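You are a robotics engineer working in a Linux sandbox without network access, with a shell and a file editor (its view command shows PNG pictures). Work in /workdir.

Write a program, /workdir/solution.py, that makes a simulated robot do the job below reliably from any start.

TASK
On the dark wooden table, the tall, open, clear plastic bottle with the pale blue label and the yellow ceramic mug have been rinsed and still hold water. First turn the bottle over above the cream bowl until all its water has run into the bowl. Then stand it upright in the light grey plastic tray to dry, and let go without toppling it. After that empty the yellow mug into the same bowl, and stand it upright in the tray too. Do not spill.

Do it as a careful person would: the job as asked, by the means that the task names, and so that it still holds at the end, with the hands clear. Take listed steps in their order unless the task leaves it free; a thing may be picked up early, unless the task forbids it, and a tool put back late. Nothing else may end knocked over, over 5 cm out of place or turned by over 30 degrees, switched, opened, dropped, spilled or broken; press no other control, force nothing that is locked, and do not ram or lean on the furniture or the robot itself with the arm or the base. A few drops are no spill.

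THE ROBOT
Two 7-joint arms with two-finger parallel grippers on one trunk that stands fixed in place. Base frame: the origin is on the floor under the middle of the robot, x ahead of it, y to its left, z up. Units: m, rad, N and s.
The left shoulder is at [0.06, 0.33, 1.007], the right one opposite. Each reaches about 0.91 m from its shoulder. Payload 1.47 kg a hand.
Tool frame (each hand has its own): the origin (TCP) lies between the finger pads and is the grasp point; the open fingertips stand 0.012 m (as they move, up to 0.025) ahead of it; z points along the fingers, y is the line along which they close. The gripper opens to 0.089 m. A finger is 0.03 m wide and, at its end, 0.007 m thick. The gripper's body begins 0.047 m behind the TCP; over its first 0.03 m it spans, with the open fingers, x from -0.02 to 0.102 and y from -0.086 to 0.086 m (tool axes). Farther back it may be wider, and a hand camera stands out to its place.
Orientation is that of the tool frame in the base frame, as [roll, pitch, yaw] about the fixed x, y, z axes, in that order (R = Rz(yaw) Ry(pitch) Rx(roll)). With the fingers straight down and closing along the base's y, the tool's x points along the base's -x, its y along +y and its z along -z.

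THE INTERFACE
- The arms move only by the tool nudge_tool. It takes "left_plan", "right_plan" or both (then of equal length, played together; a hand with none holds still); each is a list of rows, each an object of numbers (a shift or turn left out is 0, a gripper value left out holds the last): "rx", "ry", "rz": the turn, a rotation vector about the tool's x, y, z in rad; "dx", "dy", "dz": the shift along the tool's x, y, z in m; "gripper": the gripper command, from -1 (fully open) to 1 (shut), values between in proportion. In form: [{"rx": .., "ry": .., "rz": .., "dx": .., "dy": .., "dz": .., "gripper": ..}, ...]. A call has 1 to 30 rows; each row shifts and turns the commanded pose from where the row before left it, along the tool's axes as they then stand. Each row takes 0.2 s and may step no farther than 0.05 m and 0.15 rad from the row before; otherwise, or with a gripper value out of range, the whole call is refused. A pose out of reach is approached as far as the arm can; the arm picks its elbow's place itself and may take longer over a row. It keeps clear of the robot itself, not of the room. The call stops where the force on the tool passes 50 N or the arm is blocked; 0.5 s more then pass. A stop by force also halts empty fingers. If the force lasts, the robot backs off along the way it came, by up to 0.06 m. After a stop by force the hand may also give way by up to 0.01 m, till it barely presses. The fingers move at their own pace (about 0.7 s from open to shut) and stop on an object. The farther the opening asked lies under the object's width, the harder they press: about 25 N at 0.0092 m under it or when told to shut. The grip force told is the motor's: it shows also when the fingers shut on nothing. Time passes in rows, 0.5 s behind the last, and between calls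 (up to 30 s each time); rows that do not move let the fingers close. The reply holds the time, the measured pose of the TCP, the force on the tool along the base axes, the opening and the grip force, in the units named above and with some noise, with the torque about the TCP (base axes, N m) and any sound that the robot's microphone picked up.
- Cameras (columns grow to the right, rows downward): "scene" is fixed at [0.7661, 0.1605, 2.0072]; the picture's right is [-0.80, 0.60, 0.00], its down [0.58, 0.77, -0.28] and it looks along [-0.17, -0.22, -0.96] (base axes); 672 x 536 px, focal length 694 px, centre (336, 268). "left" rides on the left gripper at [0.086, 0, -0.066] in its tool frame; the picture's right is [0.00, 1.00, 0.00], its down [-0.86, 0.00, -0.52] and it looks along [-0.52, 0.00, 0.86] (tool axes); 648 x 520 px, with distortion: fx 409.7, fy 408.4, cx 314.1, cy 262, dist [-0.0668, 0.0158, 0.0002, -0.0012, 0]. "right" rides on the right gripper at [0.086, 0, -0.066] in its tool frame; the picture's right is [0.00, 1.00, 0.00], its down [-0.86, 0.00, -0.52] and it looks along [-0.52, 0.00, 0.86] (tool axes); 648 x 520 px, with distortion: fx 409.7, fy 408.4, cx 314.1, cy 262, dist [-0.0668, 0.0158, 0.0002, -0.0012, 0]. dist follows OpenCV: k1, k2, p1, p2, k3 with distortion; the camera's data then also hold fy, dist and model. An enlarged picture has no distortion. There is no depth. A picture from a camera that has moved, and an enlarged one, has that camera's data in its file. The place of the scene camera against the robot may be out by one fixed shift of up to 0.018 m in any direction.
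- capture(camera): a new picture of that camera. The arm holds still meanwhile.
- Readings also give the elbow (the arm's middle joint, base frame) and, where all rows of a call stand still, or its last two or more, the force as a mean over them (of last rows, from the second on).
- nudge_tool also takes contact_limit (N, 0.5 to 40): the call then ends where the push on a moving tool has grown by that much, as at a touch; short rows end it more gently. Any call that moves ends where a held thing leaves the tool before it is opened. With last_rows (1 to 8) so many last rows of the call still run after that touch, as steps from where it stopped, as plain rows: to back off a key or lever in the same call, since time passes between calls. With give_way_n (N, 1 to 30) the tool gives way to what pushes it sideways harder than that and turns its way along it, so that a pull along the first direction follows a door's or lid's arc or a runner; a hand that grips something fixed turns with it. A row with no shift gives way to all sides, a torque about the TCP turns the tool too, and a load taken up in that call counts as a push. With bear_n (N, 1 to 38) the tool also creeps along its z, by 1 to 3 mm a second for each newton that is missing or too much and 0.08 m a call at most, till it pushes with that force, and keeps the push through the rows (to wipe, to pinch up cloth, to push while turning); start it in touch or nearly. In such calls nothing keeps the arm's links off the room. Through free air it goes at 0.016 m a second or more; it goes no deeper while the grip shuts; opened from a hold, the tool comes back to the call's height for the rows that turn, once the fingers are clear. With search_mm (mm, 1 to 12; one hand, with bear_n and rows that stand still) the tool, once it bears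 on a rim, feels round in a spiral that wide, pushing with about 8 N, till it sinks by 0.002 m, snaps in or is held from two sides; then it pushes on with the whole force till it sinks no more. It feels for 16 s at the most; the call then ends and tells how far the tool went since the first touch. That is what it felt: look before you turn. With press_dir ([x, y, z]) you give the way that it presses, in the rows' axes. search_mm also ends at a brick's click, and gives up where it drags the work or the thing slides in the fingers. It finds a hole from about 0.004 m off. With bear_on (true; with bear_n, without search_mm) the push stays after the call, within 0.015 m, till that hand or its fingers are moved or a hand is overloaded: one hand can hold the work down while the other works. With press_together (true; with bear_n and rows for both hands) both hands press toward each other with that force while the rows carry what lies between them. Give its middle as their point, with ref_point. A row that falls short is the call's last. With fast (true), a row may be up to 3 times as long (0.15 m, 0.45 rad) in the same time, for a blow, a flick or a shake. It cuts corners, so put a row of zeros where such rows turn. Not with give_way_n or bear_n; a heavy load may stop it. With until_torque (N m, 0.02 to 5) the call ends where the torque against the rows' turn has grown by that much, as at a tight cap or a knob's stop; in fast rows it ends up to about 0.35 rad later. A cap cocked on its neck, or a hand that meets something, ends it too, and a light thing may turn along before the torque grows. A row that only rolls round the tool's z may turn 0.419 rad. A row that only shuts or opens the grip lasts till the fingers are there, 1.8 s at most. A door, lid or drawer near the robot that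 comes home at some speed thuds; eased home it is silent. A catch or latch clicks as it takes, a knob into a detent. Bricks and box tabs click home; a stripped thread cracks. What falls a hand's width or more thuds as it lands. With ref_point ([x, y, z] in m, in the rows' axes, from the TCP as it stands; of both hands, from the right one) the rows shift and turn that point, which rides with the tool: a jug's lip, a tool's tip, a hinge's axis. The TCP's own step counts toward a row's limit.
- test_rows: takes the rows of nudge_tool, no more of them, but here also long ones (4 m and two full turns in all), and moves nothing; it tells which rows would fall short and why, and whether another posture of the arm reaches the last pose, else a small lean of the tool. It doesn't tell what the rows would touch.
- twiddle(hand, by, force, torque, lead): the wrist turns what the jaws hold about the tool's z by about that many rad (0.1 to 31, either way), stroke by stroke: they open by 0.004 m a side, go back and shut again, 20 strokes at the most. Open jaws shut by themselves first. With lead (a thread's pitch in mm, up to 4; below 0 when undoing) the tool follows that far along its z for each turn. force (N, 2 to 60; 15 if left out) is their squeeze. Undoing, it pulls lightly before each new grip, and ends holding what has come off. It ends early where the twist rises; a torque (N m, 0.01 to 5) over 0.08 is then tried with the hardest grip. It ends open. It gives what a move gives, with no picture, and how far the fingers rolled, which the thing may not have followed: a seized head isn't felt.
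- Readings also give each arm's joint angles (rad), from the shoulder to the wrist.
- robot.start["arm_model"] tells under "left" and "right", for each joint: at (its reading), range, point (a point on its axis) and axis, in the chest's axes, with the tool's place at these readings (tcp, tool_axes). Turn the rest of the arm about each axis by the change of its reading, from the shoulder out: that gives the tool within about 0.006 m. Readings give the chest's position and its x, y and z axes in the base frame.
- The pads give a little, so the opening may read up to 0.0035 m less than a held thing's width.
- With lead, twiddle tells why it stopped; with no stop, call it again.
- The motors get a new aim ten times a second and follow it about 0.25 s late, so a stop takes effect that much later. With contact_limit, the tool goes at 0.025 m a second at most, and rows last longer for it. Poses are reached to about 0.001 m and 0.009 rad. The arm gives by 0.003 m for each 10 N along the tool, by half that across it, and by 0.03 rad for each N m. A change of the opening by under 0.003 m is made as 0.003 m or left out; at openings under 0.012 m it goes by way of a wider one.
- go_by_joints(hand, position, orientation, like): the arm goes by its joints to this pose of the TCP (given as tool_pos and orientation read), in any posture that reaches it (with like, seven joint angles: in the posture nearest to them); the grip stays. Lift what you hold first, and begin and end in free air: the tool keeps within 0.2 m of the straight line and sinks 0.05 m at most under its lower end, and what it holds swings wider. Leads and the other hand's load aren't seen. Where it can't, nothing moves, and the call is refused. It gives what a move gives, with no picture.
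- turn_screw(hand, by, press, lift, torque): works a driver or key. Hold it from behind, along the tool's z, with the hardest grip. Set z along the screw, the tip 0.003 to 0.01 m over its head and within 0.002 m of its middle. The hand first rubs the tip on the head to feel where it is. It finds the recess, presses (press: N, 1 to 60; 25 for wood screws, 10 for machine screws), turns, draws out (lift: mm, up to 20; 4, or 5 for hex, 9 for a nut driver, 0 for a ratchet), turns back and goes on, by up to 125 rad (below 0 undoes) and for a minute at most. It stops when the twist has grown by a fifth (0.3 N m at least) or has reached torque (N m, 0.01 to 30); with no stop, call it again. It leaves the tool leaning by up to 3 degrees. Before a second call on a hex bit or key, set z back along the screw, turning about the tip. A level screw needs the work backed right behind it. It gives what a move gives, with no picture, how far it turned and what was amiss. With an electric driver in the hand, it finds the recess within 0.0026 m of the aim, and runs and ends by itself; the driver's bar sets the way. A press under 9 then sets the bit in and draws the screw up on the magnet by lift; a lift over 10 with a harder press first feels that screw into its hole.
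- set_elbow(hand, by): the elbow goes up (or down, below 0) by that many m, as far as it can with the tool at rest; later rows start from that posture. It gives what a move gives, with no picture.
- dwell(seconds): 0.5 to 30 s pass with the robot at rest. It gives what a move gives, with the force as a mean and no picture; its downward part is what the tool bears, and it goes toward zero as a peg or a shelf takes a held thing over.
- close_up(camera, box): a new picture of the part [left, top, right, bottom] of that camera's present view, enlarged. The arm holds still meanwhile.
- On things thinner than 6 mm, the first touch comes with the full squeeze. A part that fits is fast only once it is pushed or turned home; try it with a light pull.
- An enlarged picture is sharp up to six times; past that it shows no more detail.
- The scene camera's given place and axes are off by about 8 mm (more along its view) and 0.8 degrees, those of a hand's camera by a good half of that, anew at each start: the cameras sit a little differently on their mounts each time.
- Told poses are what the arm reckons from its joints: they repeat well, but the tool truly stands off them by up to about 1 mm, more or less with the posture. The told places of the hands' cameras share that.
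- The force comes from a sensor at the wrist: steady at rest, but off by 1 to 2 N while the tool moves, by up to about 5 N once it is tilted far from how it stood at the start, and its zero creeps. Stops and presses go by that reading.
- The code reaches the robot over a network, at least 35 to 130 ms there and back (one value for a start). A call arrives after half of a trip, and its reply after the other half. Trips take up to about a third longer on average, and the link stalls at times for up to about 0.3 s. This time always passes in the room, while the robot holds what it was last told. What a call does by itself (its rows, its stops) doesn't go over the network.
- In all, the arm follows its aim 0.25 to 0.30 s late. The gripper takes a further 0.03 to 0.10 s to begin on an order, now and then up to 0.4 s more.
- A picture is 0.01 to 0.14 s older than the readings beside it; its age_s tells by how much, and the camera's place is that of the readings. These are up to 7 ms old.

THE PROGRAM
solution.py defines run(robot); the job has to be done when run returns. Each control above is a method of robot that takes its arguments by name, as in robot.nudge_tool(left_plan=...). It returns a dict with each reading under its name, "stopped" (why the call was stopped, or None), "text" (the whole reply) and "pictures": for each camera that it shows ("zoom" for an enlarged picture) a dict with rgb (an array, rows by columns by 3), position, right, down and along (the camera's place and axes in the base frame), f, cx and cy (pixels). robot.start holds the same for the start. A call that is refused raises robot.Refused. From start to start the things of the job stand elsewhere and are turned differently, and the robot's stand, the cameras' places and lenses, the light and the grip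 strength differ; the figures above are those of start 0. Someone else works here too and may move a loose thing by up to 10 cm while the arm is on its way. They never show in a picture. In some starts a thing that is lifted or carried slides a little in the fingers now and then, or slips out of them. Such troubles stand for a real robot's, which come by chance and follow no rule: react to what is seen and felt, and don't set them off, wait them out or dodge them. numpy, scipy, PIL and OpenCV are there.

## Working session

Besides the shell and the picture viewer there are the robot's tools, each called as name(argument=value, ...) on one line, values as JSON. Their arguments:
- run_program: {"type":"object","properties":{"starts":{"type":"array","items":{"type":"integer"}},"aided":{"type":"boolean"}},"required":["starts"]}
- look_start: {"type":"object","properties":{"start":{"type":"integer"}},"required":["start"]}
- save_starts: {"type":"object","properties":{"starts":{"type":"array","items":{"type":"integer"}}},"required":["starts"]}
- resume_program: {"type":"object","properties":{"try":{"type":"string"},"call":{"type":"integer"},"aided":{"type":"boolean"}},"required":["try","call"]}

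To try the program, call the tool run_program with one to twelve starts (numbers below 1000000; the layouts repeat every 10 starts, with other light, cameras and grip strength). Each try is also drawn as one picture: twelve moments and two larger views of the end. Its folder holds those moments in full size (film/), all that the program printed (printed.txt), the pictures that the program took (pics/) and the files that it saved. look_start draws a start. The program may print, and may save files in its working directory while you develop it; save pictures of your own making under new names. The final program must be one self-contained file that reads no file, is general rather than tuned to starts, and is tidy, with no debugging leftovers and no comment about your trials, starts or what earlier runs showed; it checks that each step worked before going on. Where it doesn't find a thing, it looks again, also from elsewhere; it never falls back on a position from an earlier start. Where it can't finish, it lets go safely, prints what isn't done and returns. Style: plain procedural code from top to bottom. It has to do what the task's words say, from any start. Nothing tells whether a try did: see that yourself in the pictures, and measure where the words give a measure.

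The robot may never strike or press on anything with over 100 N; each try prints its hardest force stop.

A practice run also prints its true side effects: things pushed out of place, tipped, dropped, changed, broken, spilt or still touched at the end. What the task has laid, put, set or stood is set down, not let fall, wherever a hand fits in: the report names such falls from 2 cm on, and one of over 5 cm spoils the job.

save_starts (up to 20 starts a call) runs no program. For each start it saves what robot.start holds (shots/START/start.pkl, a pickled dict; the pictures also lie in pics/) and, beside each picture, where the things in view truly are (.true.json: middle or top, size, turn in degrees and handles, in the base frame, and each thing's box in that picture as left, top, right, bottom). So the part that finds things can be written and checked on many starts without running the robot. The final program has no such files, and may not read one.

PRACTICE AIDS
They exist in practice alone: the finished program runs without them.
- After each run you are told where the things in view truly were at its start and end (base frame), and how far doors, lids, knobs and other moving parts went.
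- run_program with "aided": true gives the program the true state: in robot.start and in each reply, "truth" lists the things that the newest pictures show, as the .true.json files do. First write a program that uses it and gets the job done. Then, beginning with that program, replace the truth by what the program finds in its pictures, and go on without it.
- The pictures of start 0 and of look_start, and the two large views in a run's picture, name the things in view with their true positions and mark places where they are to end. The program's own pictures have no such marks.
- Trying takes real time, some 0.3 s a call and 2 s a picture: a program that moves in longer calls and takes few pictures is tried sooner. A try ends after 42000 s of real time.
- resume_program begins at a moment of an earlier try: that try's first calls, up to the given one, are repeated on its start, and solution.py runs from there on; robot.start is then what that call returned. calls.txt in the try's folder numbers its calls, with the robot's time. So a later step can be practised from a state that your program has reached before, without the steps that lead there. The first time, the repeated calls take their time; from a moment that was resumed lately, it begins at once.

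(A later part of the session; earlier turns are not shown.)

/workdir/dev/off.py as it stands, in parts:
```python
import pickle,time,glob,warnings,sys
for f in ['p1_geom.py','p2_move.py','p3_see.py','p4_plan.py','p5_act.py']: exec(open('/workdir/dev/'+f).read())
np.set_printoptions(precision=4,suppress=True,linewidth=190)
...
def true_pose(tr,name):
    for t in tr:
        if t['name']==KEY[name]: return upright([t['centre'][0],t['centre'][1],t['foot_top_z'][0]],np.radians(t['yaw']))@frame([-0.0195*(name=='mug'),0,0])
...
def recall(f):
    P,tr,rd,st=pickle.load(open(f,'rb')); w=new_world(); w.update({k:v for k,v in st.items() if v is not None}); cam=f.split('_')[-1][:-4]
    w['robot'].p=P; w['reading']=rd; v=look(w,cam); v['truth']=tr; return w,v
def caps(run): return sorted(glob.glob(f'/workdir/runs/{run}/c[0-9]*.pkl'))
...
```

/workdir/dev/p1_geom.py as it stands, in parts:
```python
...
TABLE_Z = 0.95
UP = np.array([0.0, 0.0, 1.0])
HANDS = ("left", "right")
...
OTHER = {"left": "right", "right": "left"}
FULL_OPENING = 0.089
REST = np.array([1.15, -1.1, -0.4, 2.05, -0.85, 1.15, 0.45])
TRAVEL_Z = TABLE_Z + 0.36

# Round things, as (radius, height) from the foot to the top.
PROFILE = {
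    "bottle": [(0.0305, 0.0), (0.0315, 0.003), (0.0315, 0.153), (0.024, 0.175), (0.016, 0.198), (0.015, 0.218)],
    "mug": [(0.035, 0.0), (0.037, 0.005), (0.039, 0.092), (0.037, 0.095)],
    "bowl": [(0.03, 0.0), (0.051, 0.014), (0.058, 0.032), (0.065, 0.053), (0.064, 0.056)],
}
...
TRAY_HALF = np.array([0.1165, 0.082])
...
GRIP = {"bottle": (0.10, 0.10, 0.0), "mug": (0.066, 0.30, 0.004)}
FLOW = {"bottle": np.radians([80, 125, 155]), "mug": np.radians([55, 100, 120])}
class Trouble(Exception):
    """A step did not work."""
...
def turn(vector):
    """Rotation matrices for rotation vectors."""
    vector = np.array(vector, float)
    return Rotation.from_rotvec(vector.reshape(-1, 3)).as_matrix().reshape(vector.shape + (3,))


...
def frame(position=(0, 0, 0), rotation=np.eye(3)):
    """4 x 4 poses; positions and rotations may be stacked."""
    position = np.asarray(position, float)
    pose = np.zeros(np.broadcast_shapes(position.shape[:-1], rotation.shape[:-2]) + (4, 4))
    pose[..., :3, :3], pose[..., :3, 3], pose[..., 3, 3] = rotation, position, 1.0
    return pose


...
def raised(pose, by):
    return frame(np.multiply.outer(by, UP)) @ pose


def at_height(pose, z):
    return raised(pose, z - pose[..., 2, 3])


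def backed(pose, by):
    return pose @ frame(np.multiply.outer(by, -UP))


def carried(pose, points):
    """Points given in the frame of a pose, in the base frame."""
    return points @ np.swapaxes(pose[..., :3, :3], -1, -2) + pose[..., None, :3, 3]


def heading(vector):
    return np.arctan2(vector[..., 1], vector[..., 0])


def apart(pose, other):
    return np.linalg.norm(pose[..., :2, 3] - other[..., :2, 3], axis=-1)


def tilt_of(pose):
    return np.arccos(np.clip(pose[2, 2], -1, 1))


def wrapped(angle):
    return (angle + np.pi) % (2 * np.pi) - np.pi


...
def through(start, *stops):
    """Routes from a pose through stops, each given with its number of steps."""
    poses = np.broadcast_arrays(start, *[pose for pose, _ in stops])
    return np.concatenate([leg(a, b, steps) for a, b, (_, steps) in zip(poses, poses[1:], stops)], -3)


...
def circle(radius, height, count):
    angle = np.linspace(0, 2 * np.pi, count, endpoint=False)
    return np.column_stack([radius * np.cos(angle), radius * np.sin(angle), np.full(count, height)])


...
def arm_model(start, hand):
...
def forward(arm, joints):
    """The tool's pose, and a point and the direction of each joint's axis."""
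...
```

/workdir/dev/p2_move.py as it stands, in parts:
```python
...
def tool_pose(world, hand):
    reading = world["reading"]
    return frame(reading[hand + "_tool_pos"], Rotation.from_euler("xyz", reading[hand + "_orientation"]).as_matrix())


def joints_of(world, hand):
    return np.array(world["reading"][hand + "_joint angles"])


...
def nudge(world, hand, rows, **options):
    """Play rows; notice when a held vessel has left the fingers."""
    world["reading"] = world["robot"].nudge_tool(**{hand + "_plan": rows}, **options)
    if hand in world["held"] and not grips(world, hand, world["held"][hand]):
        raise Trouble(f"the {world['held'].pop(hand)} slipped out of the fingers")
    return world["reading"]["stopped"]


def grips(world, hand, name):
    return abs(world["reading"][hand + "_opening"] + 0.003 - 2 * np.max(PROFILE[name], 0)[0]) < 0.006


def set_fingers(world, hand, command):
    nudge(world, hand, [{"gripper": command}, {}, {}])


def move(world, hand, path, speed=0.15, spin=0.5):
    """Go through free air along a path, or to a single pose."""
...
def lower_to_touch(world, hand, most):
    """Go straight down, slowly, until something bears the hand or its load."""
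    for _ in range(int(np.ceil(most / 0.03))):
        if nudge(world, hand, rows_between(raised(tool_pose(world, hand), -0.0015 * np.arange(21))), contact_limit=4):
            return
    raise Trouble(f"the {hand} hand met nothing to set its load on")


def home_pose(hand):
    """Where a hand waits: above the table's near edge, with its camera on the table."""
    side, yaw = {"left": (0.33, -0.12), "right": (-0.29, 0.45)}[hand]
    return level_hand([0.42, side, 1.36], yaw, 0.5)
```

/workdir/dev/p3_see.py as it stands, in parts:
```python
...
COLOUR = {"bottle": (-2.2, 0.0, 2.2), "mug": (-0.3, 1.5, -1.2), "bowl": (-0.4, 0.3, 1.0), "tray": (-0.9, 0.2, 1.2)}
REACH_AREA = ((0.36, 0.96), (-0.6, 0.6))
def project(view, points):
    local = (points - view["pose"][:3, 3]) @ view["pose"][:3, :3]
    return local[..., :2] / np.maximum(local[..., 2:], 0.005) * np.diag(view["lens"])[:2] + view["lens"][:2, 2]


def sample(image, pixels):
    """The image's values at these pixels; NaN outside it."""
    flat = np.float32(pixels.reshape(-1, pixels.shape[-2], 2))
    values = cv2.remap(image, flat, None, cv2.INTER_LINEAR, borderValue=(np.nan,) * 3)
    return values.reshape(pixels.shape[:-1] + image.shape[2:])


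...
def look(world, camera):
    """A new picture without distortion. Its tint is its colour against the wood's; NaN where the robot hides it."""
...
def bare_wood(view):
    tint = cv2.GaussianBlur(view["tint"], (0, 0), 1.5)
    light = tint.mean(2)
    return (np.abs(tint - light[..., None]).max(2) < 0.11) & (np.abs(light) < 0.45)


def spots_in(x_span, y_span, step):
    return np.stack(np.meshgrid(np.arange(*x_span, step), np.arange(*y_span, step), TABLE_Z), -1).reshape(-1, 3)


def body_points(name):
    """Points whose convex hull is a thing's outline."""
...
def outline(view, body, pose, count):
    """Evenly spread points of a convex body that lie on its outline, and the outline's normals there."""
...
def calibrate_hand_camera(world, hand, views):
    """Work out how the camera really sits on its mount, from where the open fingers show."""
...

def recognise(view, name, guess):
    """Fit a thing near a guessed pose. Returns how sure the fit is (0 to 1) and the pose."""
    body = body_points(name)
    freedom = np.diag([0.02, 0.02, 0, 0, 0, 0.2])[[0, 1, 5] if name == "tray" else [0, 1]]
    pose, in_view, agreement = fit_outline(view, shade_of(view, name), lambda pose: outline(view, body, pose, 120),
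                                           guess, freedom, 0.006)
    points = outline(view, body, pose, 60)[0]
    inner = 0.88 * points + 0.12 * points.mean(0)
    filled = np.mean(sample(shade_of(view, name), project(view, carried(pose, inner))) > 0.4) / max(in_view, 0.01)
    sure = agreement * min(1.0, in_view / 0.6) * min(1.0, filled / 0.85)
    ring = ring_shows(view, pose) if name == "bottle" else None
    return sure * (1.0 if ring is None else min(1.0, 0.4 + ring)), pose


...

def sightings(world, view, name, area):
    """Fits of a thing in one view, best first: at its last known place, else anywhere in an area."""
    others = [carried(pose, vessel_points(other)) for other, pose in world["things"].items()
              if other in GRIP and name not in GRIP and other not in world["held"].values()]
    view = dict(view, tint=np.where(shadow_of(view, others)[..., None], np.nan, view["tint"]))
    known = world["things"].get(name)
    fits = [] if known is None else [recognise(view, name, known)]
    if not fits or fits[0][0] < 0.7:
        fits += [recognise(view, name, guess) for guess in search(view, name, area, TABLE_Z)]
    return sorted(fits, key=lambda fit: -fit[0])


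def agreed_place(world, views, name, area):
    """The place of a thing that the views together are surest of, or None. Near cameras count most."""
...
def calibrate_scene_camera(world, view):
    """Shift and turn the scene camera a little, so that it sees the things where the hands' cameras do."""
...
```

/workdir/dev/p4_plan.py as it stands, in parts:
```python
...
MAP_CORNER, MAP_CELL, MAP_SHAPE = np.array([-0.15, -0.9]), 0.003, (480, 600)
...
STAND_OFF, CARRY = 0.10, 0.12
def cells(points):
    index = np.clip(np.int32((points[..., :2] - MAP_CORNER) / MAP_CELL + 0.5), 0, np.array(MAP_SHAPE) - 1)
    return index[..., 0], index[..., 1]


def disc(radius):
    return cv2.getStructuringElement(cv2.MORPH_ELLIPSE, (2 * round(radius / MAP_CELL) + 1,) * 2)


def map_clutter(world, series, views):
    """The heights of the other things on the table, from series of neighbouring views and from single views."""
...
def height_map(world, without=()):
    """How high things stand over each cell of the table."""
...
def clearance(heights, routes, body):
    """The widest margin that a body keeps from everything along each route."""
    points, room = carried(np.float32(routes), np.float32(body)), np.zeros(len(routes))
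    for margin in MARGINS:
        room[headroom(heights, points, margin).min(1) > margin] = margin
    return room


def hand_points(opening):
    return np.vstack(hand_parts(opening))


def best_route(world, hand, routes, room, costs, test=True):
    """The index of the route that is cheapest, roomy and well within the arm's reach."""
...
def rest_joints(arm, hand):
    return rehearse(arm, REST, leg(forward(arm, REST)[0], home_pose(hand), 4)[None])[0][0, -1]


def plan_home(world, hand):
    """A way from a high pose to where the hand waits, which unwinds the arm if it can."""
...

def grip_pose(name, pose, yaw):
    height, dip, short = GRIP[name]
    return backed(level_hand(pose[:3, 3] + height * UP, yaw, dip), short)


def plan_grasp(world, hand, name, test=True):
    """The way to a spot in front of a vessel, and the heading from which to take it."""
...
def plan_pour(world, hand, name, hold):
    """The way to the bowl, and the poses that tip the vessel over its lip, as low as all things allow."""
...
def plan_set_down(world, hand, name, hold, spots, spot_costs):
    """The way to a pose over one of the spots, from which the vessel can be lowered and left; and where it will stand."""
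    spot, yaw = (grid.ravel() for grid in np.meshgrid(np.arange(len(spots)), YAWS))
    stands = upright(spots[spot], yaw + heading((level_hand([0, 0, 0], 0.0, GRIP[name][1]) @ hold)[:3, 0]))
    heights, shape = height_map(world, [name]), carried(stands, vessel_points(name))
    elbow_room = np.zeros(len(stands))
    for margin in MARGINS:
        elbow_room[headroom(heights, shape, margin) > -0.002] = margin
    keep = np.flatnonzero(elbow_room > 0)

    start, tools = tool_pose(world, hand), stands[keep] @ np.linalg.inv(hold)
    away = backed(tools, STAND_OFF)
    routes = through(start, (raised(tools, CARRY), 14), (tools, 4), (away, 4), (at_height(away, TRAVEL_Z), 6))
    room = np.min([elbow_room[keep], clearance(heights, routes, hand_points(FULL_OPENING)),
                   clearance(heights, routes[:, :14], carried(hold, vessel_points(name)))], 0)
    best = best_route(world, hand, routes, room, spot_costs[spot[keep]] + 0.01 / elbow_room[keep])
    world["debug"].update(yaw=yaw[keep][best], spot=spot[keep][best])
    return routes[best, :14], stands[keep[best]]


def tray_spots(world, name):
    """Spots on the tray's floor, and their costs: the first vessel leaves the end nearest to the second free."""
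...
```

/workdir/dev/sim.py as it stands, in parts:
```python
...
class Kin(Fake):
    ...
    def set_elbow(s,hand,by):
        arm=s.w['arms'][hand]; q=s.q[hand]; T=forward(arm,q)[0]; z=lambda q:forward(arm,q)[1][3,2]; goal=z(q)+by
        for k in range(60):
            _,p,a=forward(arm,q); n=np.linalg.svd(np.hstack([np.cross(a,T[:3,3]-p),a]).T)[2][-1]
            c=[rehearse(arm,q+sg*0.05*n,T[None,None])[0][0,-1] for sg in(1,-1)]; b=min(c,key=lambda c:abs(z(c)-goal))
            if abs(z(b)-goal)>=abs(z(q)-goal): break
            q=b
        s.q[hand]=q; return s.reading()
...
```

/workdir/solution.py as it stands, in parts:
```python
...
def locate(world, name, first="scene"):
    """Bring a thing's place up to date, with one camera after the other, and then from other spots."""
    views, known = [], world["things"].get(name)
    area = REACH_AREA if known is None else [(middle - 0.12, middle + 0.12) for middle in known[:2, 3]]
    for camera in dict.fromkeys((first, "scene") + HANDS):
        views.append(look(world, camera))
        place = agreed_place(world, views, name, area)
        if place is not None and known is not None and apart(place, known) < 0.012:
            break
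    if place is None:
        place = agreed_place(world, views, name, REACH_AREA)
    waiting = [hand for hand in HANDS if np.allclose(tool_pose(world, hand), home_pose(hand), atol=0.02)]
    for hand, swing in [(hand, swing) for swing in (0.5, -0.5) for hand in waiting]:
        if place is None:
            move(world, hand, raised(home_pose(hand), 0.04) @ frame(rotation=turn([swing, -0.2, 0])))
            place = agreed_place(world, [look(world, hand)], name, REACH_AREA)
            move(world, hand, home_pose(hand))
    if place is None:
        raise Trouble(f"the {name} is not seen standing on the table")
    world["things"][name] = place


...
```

View /workdir/view/s1.png

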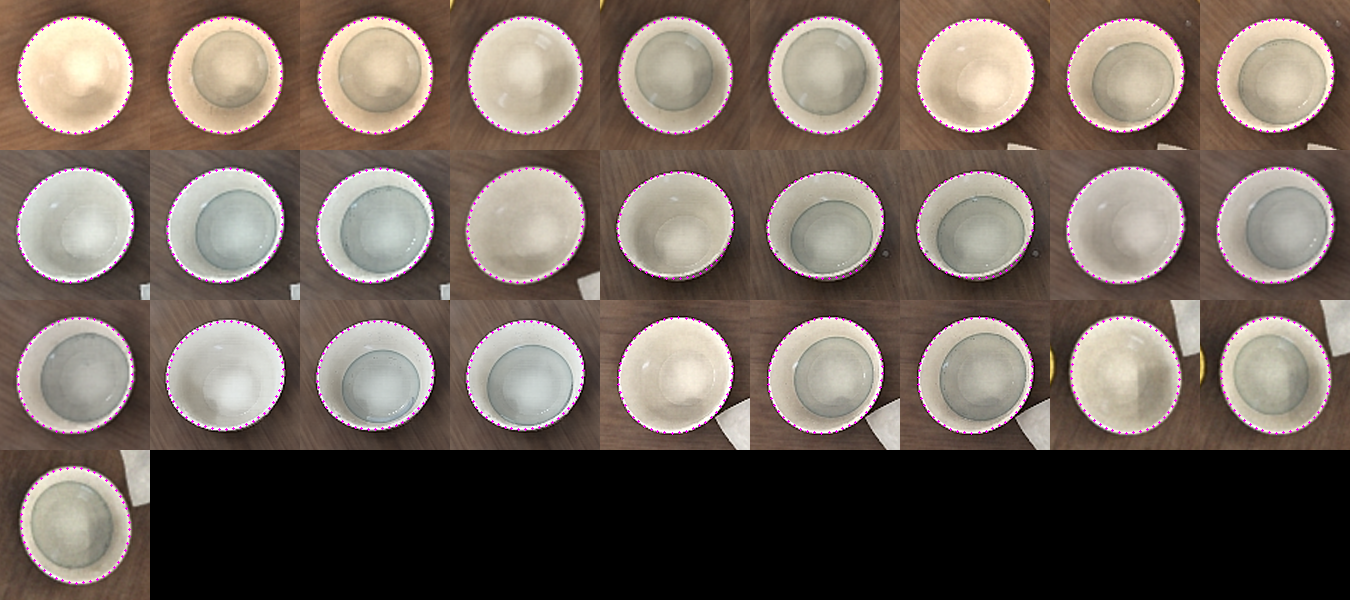

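```bash
cd /workdir/dev; cat > t24.py <<'E'
from off import *
def water_level(view, pose):
    radius, height = np.array(PROFILE["bowl"][:-1]).T
    levels = np.arange(0.006, 0.04, 0.0005)
    rings = np.array([[circle(np.interp(level, height, radius) + wider, level, 40) for level in levels] for wider in (-0.0065, -0.002)])
    inside, outside = sample(view["tint"] @ np.float32([1.5, 0, -0.5]), project(view, carried(pose, rings)))
    steps = np.nanpercentile(outside - inside, 40, axis=1)
    return levels[steps.argmax()], steps.max()
for run in sorted(glob.glob('/workdir/runs/01[01]_start*')):
    run=run.split('/')[-1]; F=caps(run); got={}
    log=open(f'/workdir/runs/{run}/log.txt').read().split('\n'); done=[int(l.split()[-1]) for l in log if '** pour done' in l]
    out={}
    for f in F[7:]:
        w,v=recall(f); n=int(f.split('/')[-1][1:4]); stage=sum(n>d for d in done); p=true_pose(v['truth'] or [],'bowl')
        if p is None: continue
        if not np.isfinite(sample(v['tint'],project(v,carried(p,body_points('bowl'))))[:,0]).mean()>0.9: continue
        s,q=recognise(v,'bowl',w['things'].get('bowl',p))
        if s<0.6: continue
        l,c=water_level(v,q); out.setdefault(stage,{}).setdefault(v['camera'][0],[]).append(f'{l*1000:.0f}/{c*100:.0f}')
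    print(run[-2:],' | '.join(' '.join(k+':'+','.join(x[:2]) for k,x in o.items()) for o in out.values()))
E
python t24.py 2>&1 | grep -v Warn
```

```text
33 r:32/1,34/0 s:9/-0,34/2 | s:14/17,14/17 r:32/1,17/1 | s:23/20,23/20
35 r:29/2,31/3 s:31/2,32/3 | s:17/18,17/18 r:10/1,17/9 | s:25/20,25/20
34 r:9/-0,9/-0 s:36/2,35/4 | s:18/21,18/21 r:33/-1 | s:26/20,26/20
36 r:29/4,40/3 s:25/4,36/4 | s:18/23,18/23 r:18/3,18/16 l:40/1 | l:34/2 s:25/24,25/25
37 r:30/3,31/3 s:38/2,37/3
39 r:31/3,32/3 s:37/2,36/3 | s:18/24,18/24 r:27/-0,30/1 | s:25/24,25/24
40 r:29/4,32/4 s:40/4,38/4 | s:18/20,19/20 r:32/1,32/0 | s:26/22,26/22
41 r:28/2,29/2 s:35/3,36/4 | s:14/25,14/25 r:14/0,15/8 | s:22/26,23/27
42 r:32/2,33/2 s:33/3,35/3 | s:17/26,18/26 l:19/4 | l:24/8 s:25/27,25/26
48 r:27/1,28/1 s:34/3,35/3 | r:16/16,16/15 s:16/17,17/18 l:36/-0,39/-0 | l:33/-0 s:27/22,26/21
```

```bash
cd /workdir/dev; cp p5_act.py old_p5_a.py; python - <<'E'
s=open('p3_see.py').read()
s=s.replace('''




def sightings''','''


def sightings''')
s=s.replace('''def recognise(view, name, guess):''','''def water_level(view, pose):
    """How high the water stands in the bowl, by the dark line of its edge."""
    radius, height = np.array(PROFILE["bowl"][:-1]).T
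    levels = np.arange(0.006, 0.04, 0.0005)
    rings = np.array([[circle(np.interp(level, height, radius) - inset, level, 40) for level in levels]
                      for inset in (0.0065, 0.002)])
    inside, outside = sample(view["tint"] @ np.float32([1.5, 0, -0.5]), project(view, carried(pose, rings)))
    steps = np.percentile(np.nan_to_num(outside - inside), 60, axis=1)
    return levels[steps.argmax()] if steps.max() > 0.1 else 0.0


def share_in_view(view, name, pose):
    points = outline(view, body_points(name), pose, 60)[0]
    return np.isfinite(sample(view["tint"], project(view, carried(pose, points)))).mean()


def recognise(view, name, guess):''')
open('p3_see.py','w').write(s)

s=open('p1_geom.py').read()
s=s.replace('''def wrapped(angle):''','''def shifted(name, pose, other):
    """Whether two poses of a thing differ by more than the cameras may err."""
    turned = name == "tray" and abs(np.sin(heading(pose[:3, 0]) - heading(other[:3, 0]))) > 0.1
    return turned or apart(pose, other) > (0.02 if name in GRIP else 0.015)


def wrapped(angle):''')
open('p1_geom.py','w').write(s)

s=open('p4_plan.py').read()
s=s.replace('elbow_room','leeway')
s=s.replace('''def grip_pose(name, pose, yaw):''','''def plan_retreat(world, hand):
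    """A way for the open hand to draw back from whatever is near, and to rise."""
    tool, backs = tool_pose(world, hand), np.array([STAND_OFF, 0.06, 0.0])
    away = backed(tool, backs)
    routes = through(tool, (away, 4), (at_height(away, max(TRAVEL_Z, tool[2, 3])), 6))
    room = clearance(height_map(world, GRIP), routes[:, 1:], hand_points(FULL_OPENING))
    return routes[best_route(world, hand, routes, np.maximum(room, 0.001), -20 * backs)]


def grip_pose(name, pose, yaw):''')
open('p4_plan.py','w').write(s)
E
cat > p5_act.py <<'E'
# ---------------------------------------------------------------- keeping track of the things

def sight(world, name, first="scene"):
    """A thing's place (or None) by one camera after the other, and the views that it took."""
    views, known = [], world["things"].get(name)
    area = REACH_AREA if known is None else [(middle - 0.12, middle + 0.12) for middle in known[:2, 3]]
    for camera in dict.fromkeys((first, "scene") + HANDS):
        views.append(look(world, camera))
        place = agreed_place(world, views, name, area)
        if place is not None and known is not None and apart(place, known) < 0.012:
            break
    return place, views


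def locate(world, name, first="scene"):
    """Bring a thing's place up to date; search the whole table, and from other spots, if need be."""
    place, views = sight(world, name, first)
    if place is None:
        place = agreed_place(world, views, name, REACH_AREA)
    waiting = [hand for hand in HANDS if np.allclose(tool_pose(world, hand), home_pose(hand), atol=0.02)]
    for hand, swing in [(hand, swing) for swing in (0.5, -0.5) for hand in waiting]:
        if place is None:
            move(world, hand, raised(home_pose(hand), 0.04) @ frame(rotation=turn([swing, -0.2, 0])))
            place = agreed_place(world, [look(world, hand)], name, REACH_AREA)
            move(world, hand, home_pose(hand))
    if place is None:
        raise Trouble(f"the {name} is not seen standing on the table")
    world["things"][name] = place


def follow_moves(world):
    """Find those things anew that are plainly not where they were."""
    view = look(world, "scene")
    for name, known in world["things"].items():
        if name not in world["held"].values() and share_in_view(view, name, known) > 0.8:
            sure, pose = recognise(view, name, known)
            if sure < 0.5 or shifted(name, pose, known):
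                place = sight(world, name)[0]
                world["things"][name] = known if place is None else place


def survey(world):
    """Calibrate the cameras, find the things of the job and map all else that stands on the table."""
    series = []
    for hand in HANDS:
        go_home(world, hand)
    for hand in HANDS:
        series.append([])
        for shift in np.vstack([circle(0.05, 0.0, 3) @ turn([0, -0.55, 0]).T, [0, 0, 0]]):
            move(world, hand, home_pose(hand) @ frame(shift))
            series[-1].append(look(world, hand))
        calibrate_hand_camera(world, hand, series[-1])
    views = [neighbours[-1] for neighbours in series]
    for name in COLOUR:
        place = agreed_place(world, views, name, REACH_AREA)
        if place is not None:
            world["things"][name] = place
    views.append(look(world, "scene"))
    calibrate_scene_camera(world, views[-1])
    for name in COLOUR:
        if name not in world["things"]:
            locate(world, name)
    map_clutter(world, series, views)


def in_tray(world, name):
    position = (np.linalg.inv(world["things"]["tray"]) @ world["things"][name])[:2, 3]
    return (np.abs(position) < TRAY_HALF - PROFILE[name][0][0]).all()


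def bowl_level(world):
    """The level of the water in the bowl; None while the bowl is hidden."""
    for camera in ("scene",) + HANDS:
        view = look(world, camera)
        sure, pose = recognise(view, "bowl", world["things"]["bowl"])
        if sure > 0.7 and share_in_view(view, "bowl", pose) > 0.8:
            return water_level(view, pose)
    return None


# ---------------------------------------------------------------- the steps of the job

def go_home(world, hand):
    """Take the hand to where it waits, with the elbow swung outward: from there the wrist stays high in a grasp."""
    arm = world["arms"][hand]
    move(world, hand, plan_home(world, hand), 0.2, 0.6)
    now, wanted = forward(arm, np.array([joints_of(world, hand), rest_joints(arm, hand)]))[1][:, 3, 2]
    if abs(wanted - now) > 0.005:
        world["reading"] = world["robot"].set_elbow(hand=hand, by=float(wanted - now))


def let_go(world, hand):
    """Open the fingers, draw the hand back and take it to where it waits."""
    set_fingers(world, hand, -1.0)
    way = plan_retreat(world, hand)
    move(world, hand, way[:4], 0.07)
    move(world, hand, way[4:])
    go_home(world, hand)


def right_vessel(world, hand):
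    """Turn the held vessel upright, and raise it to the height at which it is carried."""
    vessel = tool_pose(world, hand) @ world["hold"]
    swing = np.cross(vessel[:3, 2], UP)
    standing = frame(vessel[:3, 3], turn(swing * tilt_of(vessel) / max(np.linalg.norm(swing), 1e-6)) @ vessel[:3, :3])
    tool = at_height(standing, TABLE_Z + CARRY) @ np.linalg.inv(world["hold"])
    tool[:2, 3] = tool_pose(world, hand)[:2, 3]
    move(world, hand, tool, 0.08)


def approach(world, hand, name, stages, camera="scene"):
    """Go toward a thing stage by stage, as long as it stays where it was. Returns its place as last seen."""
    planned = world["things"][name]
    for stage in stages:
        move(world, hand, stage)
        place, views = sight(world, name, camera)
        if place is None and max(share_in_view(view, name, planned) for view in views) > 0.6:
            raise Trouble(f"the {name} is not where it was")
        if place is not None and shifted(name, place, planned):
            world["things"][name] = place
            raise Trouble(f"the {name} has been moved")
    return planned if place is None else place


def pick_up(world, hand, name):
    way, yaw = plan_grasp(world, hand, name)
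    approach(world, hand, name, (way[:10], way[10:16]))
    stage = way[16:]
    for gaps in ((STAND_OFF, 0.06), (0.06, 0.0)):
        world["things"][name] = approach(world, hand, name, [stage], hand)
        stage = backed(grip_pose(name, world["things"][name], yaw), np.array(gaps))
    move(world, hand, stage, 0.07)
    set_fingers(world, hand, 1.0)
    if not grips(world, hand, name):
        raise Trouble(f"the fingers did not close on the {name}")
    world["held"][hand], world["hold"] = name, np.linalg.inv(stage[-1]) @ world["things"][name]
    right_vessel(world, hand)


def pour(world, hand, name):
    follow_moves(world)
    locate(world, "bowl", OTHER[hand])
    way, poses, tilts = plan_pour(world, hand, name, world["hold"])
    early, flowing = tilts < FLOW[name][0] - 0.2, tilts < FLOW[name][1]
    approach(world, hand, "bowl", (way[:7], way[7:], poses[early]))
    move(world, hand, poses[flowing & ~early], 0.05, 0.13)
    move(world, hand, poses[~flowing], 0.08, 0.3)
    nudge(world, hand, [{}] * 15)
    world["poured"].append(name)
    move(world, hand, poses[::-1])


def set_down(world, hand, name, place):
    """Lower the held vessel from above its place until it stands, and let go."""
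    move(world, hand, raised(place @ np.linalg.inv(world["hold"]), 0.04), 0.08)
    lower_to_touch(world, hand, 0.09)
    world["things"][world["held"].pop(hand)] = place
    let_go(world, hand)


def stand_in_tray(world, hand, name):
    follow_moves(world)
    way, place = plan_set_down(world, hand, name, world["hold"], *tray_spots(world, name))
    approach(world, hand, "tray", (way[:8], way[8:]))
    level = bowl_level(world)
    if level is not None and level < world["level"] + 0.0015 and world["poured"].count(name) < 2:
        return pour(world, hand, name)
    set_down(world, hand, name, place)


def put_aside(world, hand, name, taker=None):
    """Stand the held vessel on bare wood, where the taker's hand, if one is named, can get at it."""
    view, spots = look(world, OTHER[hand]), spots_in((0.45, 0.8), (-0.15, 0.151), 0.03)
    bare = sample(np.float32(bare_wood(view)), project(view, spots[:, None] + circle(0.05, 0.0, 16))).min(1) > 0.5
    spots = spots[bare & (cv2.dilate(height_map(world, [name]), disc(0.05))[cells(spots)] == 0)]
    for spot in spots[np.argsort(np.linalg.norm(spots - [0.6, 0.0, TABLE_Z], axis=1))[:20]]:
        try:
            way, place = plan_set_down(world, hand, name, world["hold"], spot[None], np.zeros(1))
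            if taker:
                plan_grasp(dict(world, things={**world["things"], name: place}, held={}), taker, name, test=False)
        except OutOfReach:
            continue
        move(world, hand, way)
        return set_down(world, hand, name, place)
    raise Trouble(f"there is no spot at which to put the {name} down")


def empty_and_stand(world, name):
    """Work on a vessel until it stands empty in the tray. After a trouble, go on from how things then are."""
    hand = "left" if world["things"][name][1, 3] > 0.03 else "right"
    for _ in range(ATTEMPTS):
        try:
            if hand in world["held"]:
                right_vessel(world, hand)
            else:
                if not at_home(world, hand):
                    let_go(world, hand)
                follow_moves(world)
                locate(world, name)
                if name in world["poured"] and in_tray(world, name):
                    return
                pick_up(world, hand, name)
            if name not in world["poured"]:
                pour(world, hand, name)
            stand_in_tray(world, hand, name)
        except OutOfReach:
            if hand in world["held"]:
                put_aside(world, hand, name, OTHER[hand])
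            hand = OTHER[hand]
        except (Trouble, world["robot"].Refused) as trouble:
            print("Trying again:", trouble)
    raise Trouble(f"the {name} does not stand empty in the tray")


def run(robot):
    world = {"robot": robot, "reading": robot.start, "arms": {hand: arm_model(robot.start, hand) for hand in HANDS},
             "mount": {camera: np.eye(4) for camera in HANDS + ("scene",)}, "wood": {},
             "clutter": np.zeros(MAP_SHAPE, np.float32), "things": {}, "held": {}, "poured": [], "level": 0.0}
    try:
        survey(world)
        for name in ("bottle", "mug"):
            empty_and_stand(world, name)
            world["level"] = bowl_level(world) or 0.0
    except Trouble as trouble:
        print("Not done:", trouble)
E
python - <<'E'
import re
s=open('/workdir/dev/p2_move.py').read()
s+='''


def at_home(world, hand):
    return np.allclose(tool_pose(world, hand), home_pose(hand), atol=0.02)
'''
open('/workdir/dev/p2_move.py','w').write(s.replace('0.5)\n\n\n\ndef at_home','0.5)\n\n\ndef at_home'))
s=open('/workdir/dev/p5_act.py').read()
s=s.replace('''    waiting = [hand for hand in HANDS if np.allclose(tool_pose(world, hand), home_pose(hand), atol=0.02)]
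    for hand, swing in [(hand, swing) for swing in (0.5, -0.5) for hand in waiting]:''','''    for hand, swing in [(hand, swing) for swing in (0.5, -0.5) for hand in HANDS if at_home(world, hand)]:''')
open('/workdir/dev/p5_act.py','w').write(s)
s=open('/workdir/dev/p1_geom.py').read()
s=s.replace('TRAVEL_Z = TABLE_Z + 0.36\n','TRAVEL_Z = TABLE_Z + 0.36\nATTEMPTS = 12\n')
open('/workdir/dev/p1_geom.py','w').write(s)
E
cat sim.py t14.py
```

```text
exec(open('/workdir/dev/off.py').read())
class Kin(Fake):
    def __init__(s,w): s.w=w; s.q={h:np.array(START[h+'_joint angles']) for h in HANDS}; s.op={h:0.0888 for h in HANDS}; s.low=9; s.maxv=0
    def reading(s):
        r={'stopped':None}
        for h in HANDS:
            T=forward(s.w['arms'][h],s.q[h])[0]; r[h+'_tool_pos']=T[:3,3]; r[h+'_orientation']=Rotation.from_matrix(T[:3,:3]).as_euler('xyz'); r[h+'_joint angles']=s.q[h]; r[h+'_opening']=s.op[h]
        return r
    def nudge_tool(s,**k):
        for h in HANDS:
            if h+'_plan' in k:
                T=forward(s.w['arms'][h],s.q[h])[0]; P=[]
                for r in k[h+'_plan']:
                    T=T@frame([r.get(x,0) for x in('dx','dy','dz')],turn([r.get(x,0) for x in('rx','ry','rz')])); P.append(T); s.low=min(s.low,T[2,3])
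                tr=rehearse(s.w['arms'][h],s.q[h],np.array(P)[None])[0][0]; s.maxv=max(s.maxv,np.abs(np.diff(np.vstack([s.q[h],tr]),axis=0)).max()*5); s.q[h]=tr[-1]
                for r in k[h+'_plan']:
                    if 'gripper' in r: s.op[h]=0.0888 if r['gripper']<0 else {'bottle':0.059,'mug':0.075}[s.name]
        r=s.reading(); r['stopped']='touch' if 'contact_limit' in k else None
        return r
    def set_elbow(s,hand,by):
        arm=s.w['arms'][hand]; q=s.q[hand]; T=forward(arm,q)[0]; z=lambda q:forward(arm,q)[1][3,2]; goal=z(q)+by
        for k in range(60):
            _,p,a=forward(arm,q); n=np.linalg.svd(np.hstack([np.cross(a,T[:3,3]-p),a]).T)[2][-1]
            c=[rehearse(arm,q+sg*0.05*n,T[None,None])[0][0,-1] for sg in(1,-1)]; b=min(c,key=lambda c:abs(z(c)-goal))
            if abs(z(b)-goal)>=abs(z(q)-goal): break
            q=b
        s.q[hand]=q; return s.reading()
def layout(i):
    tr=__import__('json').load(open(glob.glob(f'/workdir/shots/{i}/pics/*scene.true.json')[0])) if 0 else None
    _,things,_=pickle.load(open(f'/workdir/view/map{i}.pkl','rb'))
    sh=things['mug'][:3,3]-[0.57,-0.1695,0.95]; X,Y=MAP_SPOTS[...,0]-sh[0],MAP_SPOTS[...,1]-sh[1]; H=np.zeros(MAP_SHAPE,np.float32)
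    rag=np.column_stack(cells(np.array([(.66,.117),(.757,-.077),(.927,-.002),(.857,.164)])+sh[:2]))[:,::-1].astype('i4'); cv2.fillConvexPoly(H,rag.copy(),0.04)
    for (x,y,r,h) in [(.647,.494,.072,.29),(.901,0,.05,.23),(.97,-.11,.05,.26),(1.12,.22,.17,.3)]: H[np.hypot(X-x,Y-y)<r]=h
    w=new_world(); w['things']=things; w['clutter']=H; w['robot']=Kin(w); w['reading']=w['robot'].reading()
    return w
exec(open('sim.py').read())
import os
if os.environ.get('SW'): REST=REST+float(os.environ['SW'])*np.array([0.58,-0.1,-0.15,0,-0.55,0.2,0.4])
LOG=[]
def locate(world,name,first=None): pass
def bare_spots(world,hand,spots):
    sh=world['shift']; p=spots[:,:2]-sh
    return spots[(p[:,0]>0.47+0.05+1.2*(p[:,1]-0.15)**2*(p[:,1]<0.15)*0.5)&(cv2.dilate(world['clutter'],disc(0.055))[cells(spots)]==0)]
def wrap(n,tag):
    f=globals()[n]
    def g(w,hand,*a,**k):
        try: r=f(w,hand,*a,**k)
        except OutOfReach: LOG.append(f'{tag}{hand[0]}:X'); raise
        d=w['debug']; b=d['best']; i=d['usable'][b]
        y=np.degrees(r[1]) if tag=='G' else np.degrees(d.get('yaw',0))
        if tag!='H' or d['total'][b]>1.5: LOG.append(f"{tag}{hand[0]}({y:.0f}{'/%.0f'%np.degrees(d['side']) if tag=='P' else ''} n{np.isfinite(d['total']).sum()} r{d['room'][i]*1000:.0f} a{d['arm_room'][b]*1000:.0f} s{d['spare'][b]:.1f} v{d['steps'][b].max():.2f})")
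        return r
    globals()[n]=g
for n,t in(('plan_grasp','G'),('plan_pour','P'),('plan_set_down','S'),('plan_home','H')): wrap(n,t)
def shuffled(w,rng):
    name=rng.choice(list(KEY))
    for _ in range(200):
        a=rng.uniform(0,6.28); T=frame(rng.uniform(0.04,0.1)*np.array([np.cos(a),np.sin(a),0]))@w['things'][name]
        P=carried(T,body_points(name) if name=='tray' else vessel_points(name)); p=P[:,:2]-w['shift']
        if name=='tray': P=np.vstack([P,(P+np.roll(P,1,0))/2,(P*3+np.roll(P,1,0))/4,(P+3*np.roll(P,1,0))/4])
        if cv2.dilate(height_map(w,[name]),disc(0.012))[cells(P)].max()==0 and (p[:,0]>0.41+0.9*np.minimum(p[:,1]-0.15,0)**2).all():
            LOG.append(f'{name}->{T[:2,3].round(3)}'); w['things'][name]=T; return
for k in map(int,sys.argv[1:]):
    LOG.clear(); w=layout(k%10); w['shift']=w['things']['mug'][:2,3]-[0.57,-0.1695]
    if k>=10: shuffled(w,np.random.default_rng(k))
    try:
        for h in HANDS: go_home(w,h)
        for name in('bottle','mug'):
            w['robot'].name=name; empty_and_stand(w,name)
        res='ok'
    except Trouble as e: res='FAIL '+str(e)
    L=[x for j,x in enumerate(LOG) if not(x.endswith('X') and x in LOG[max(0,j-2):j])]
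    print(k,res,*L,'maxv %.1f'%w['robot'].maxv,flush=True)
```

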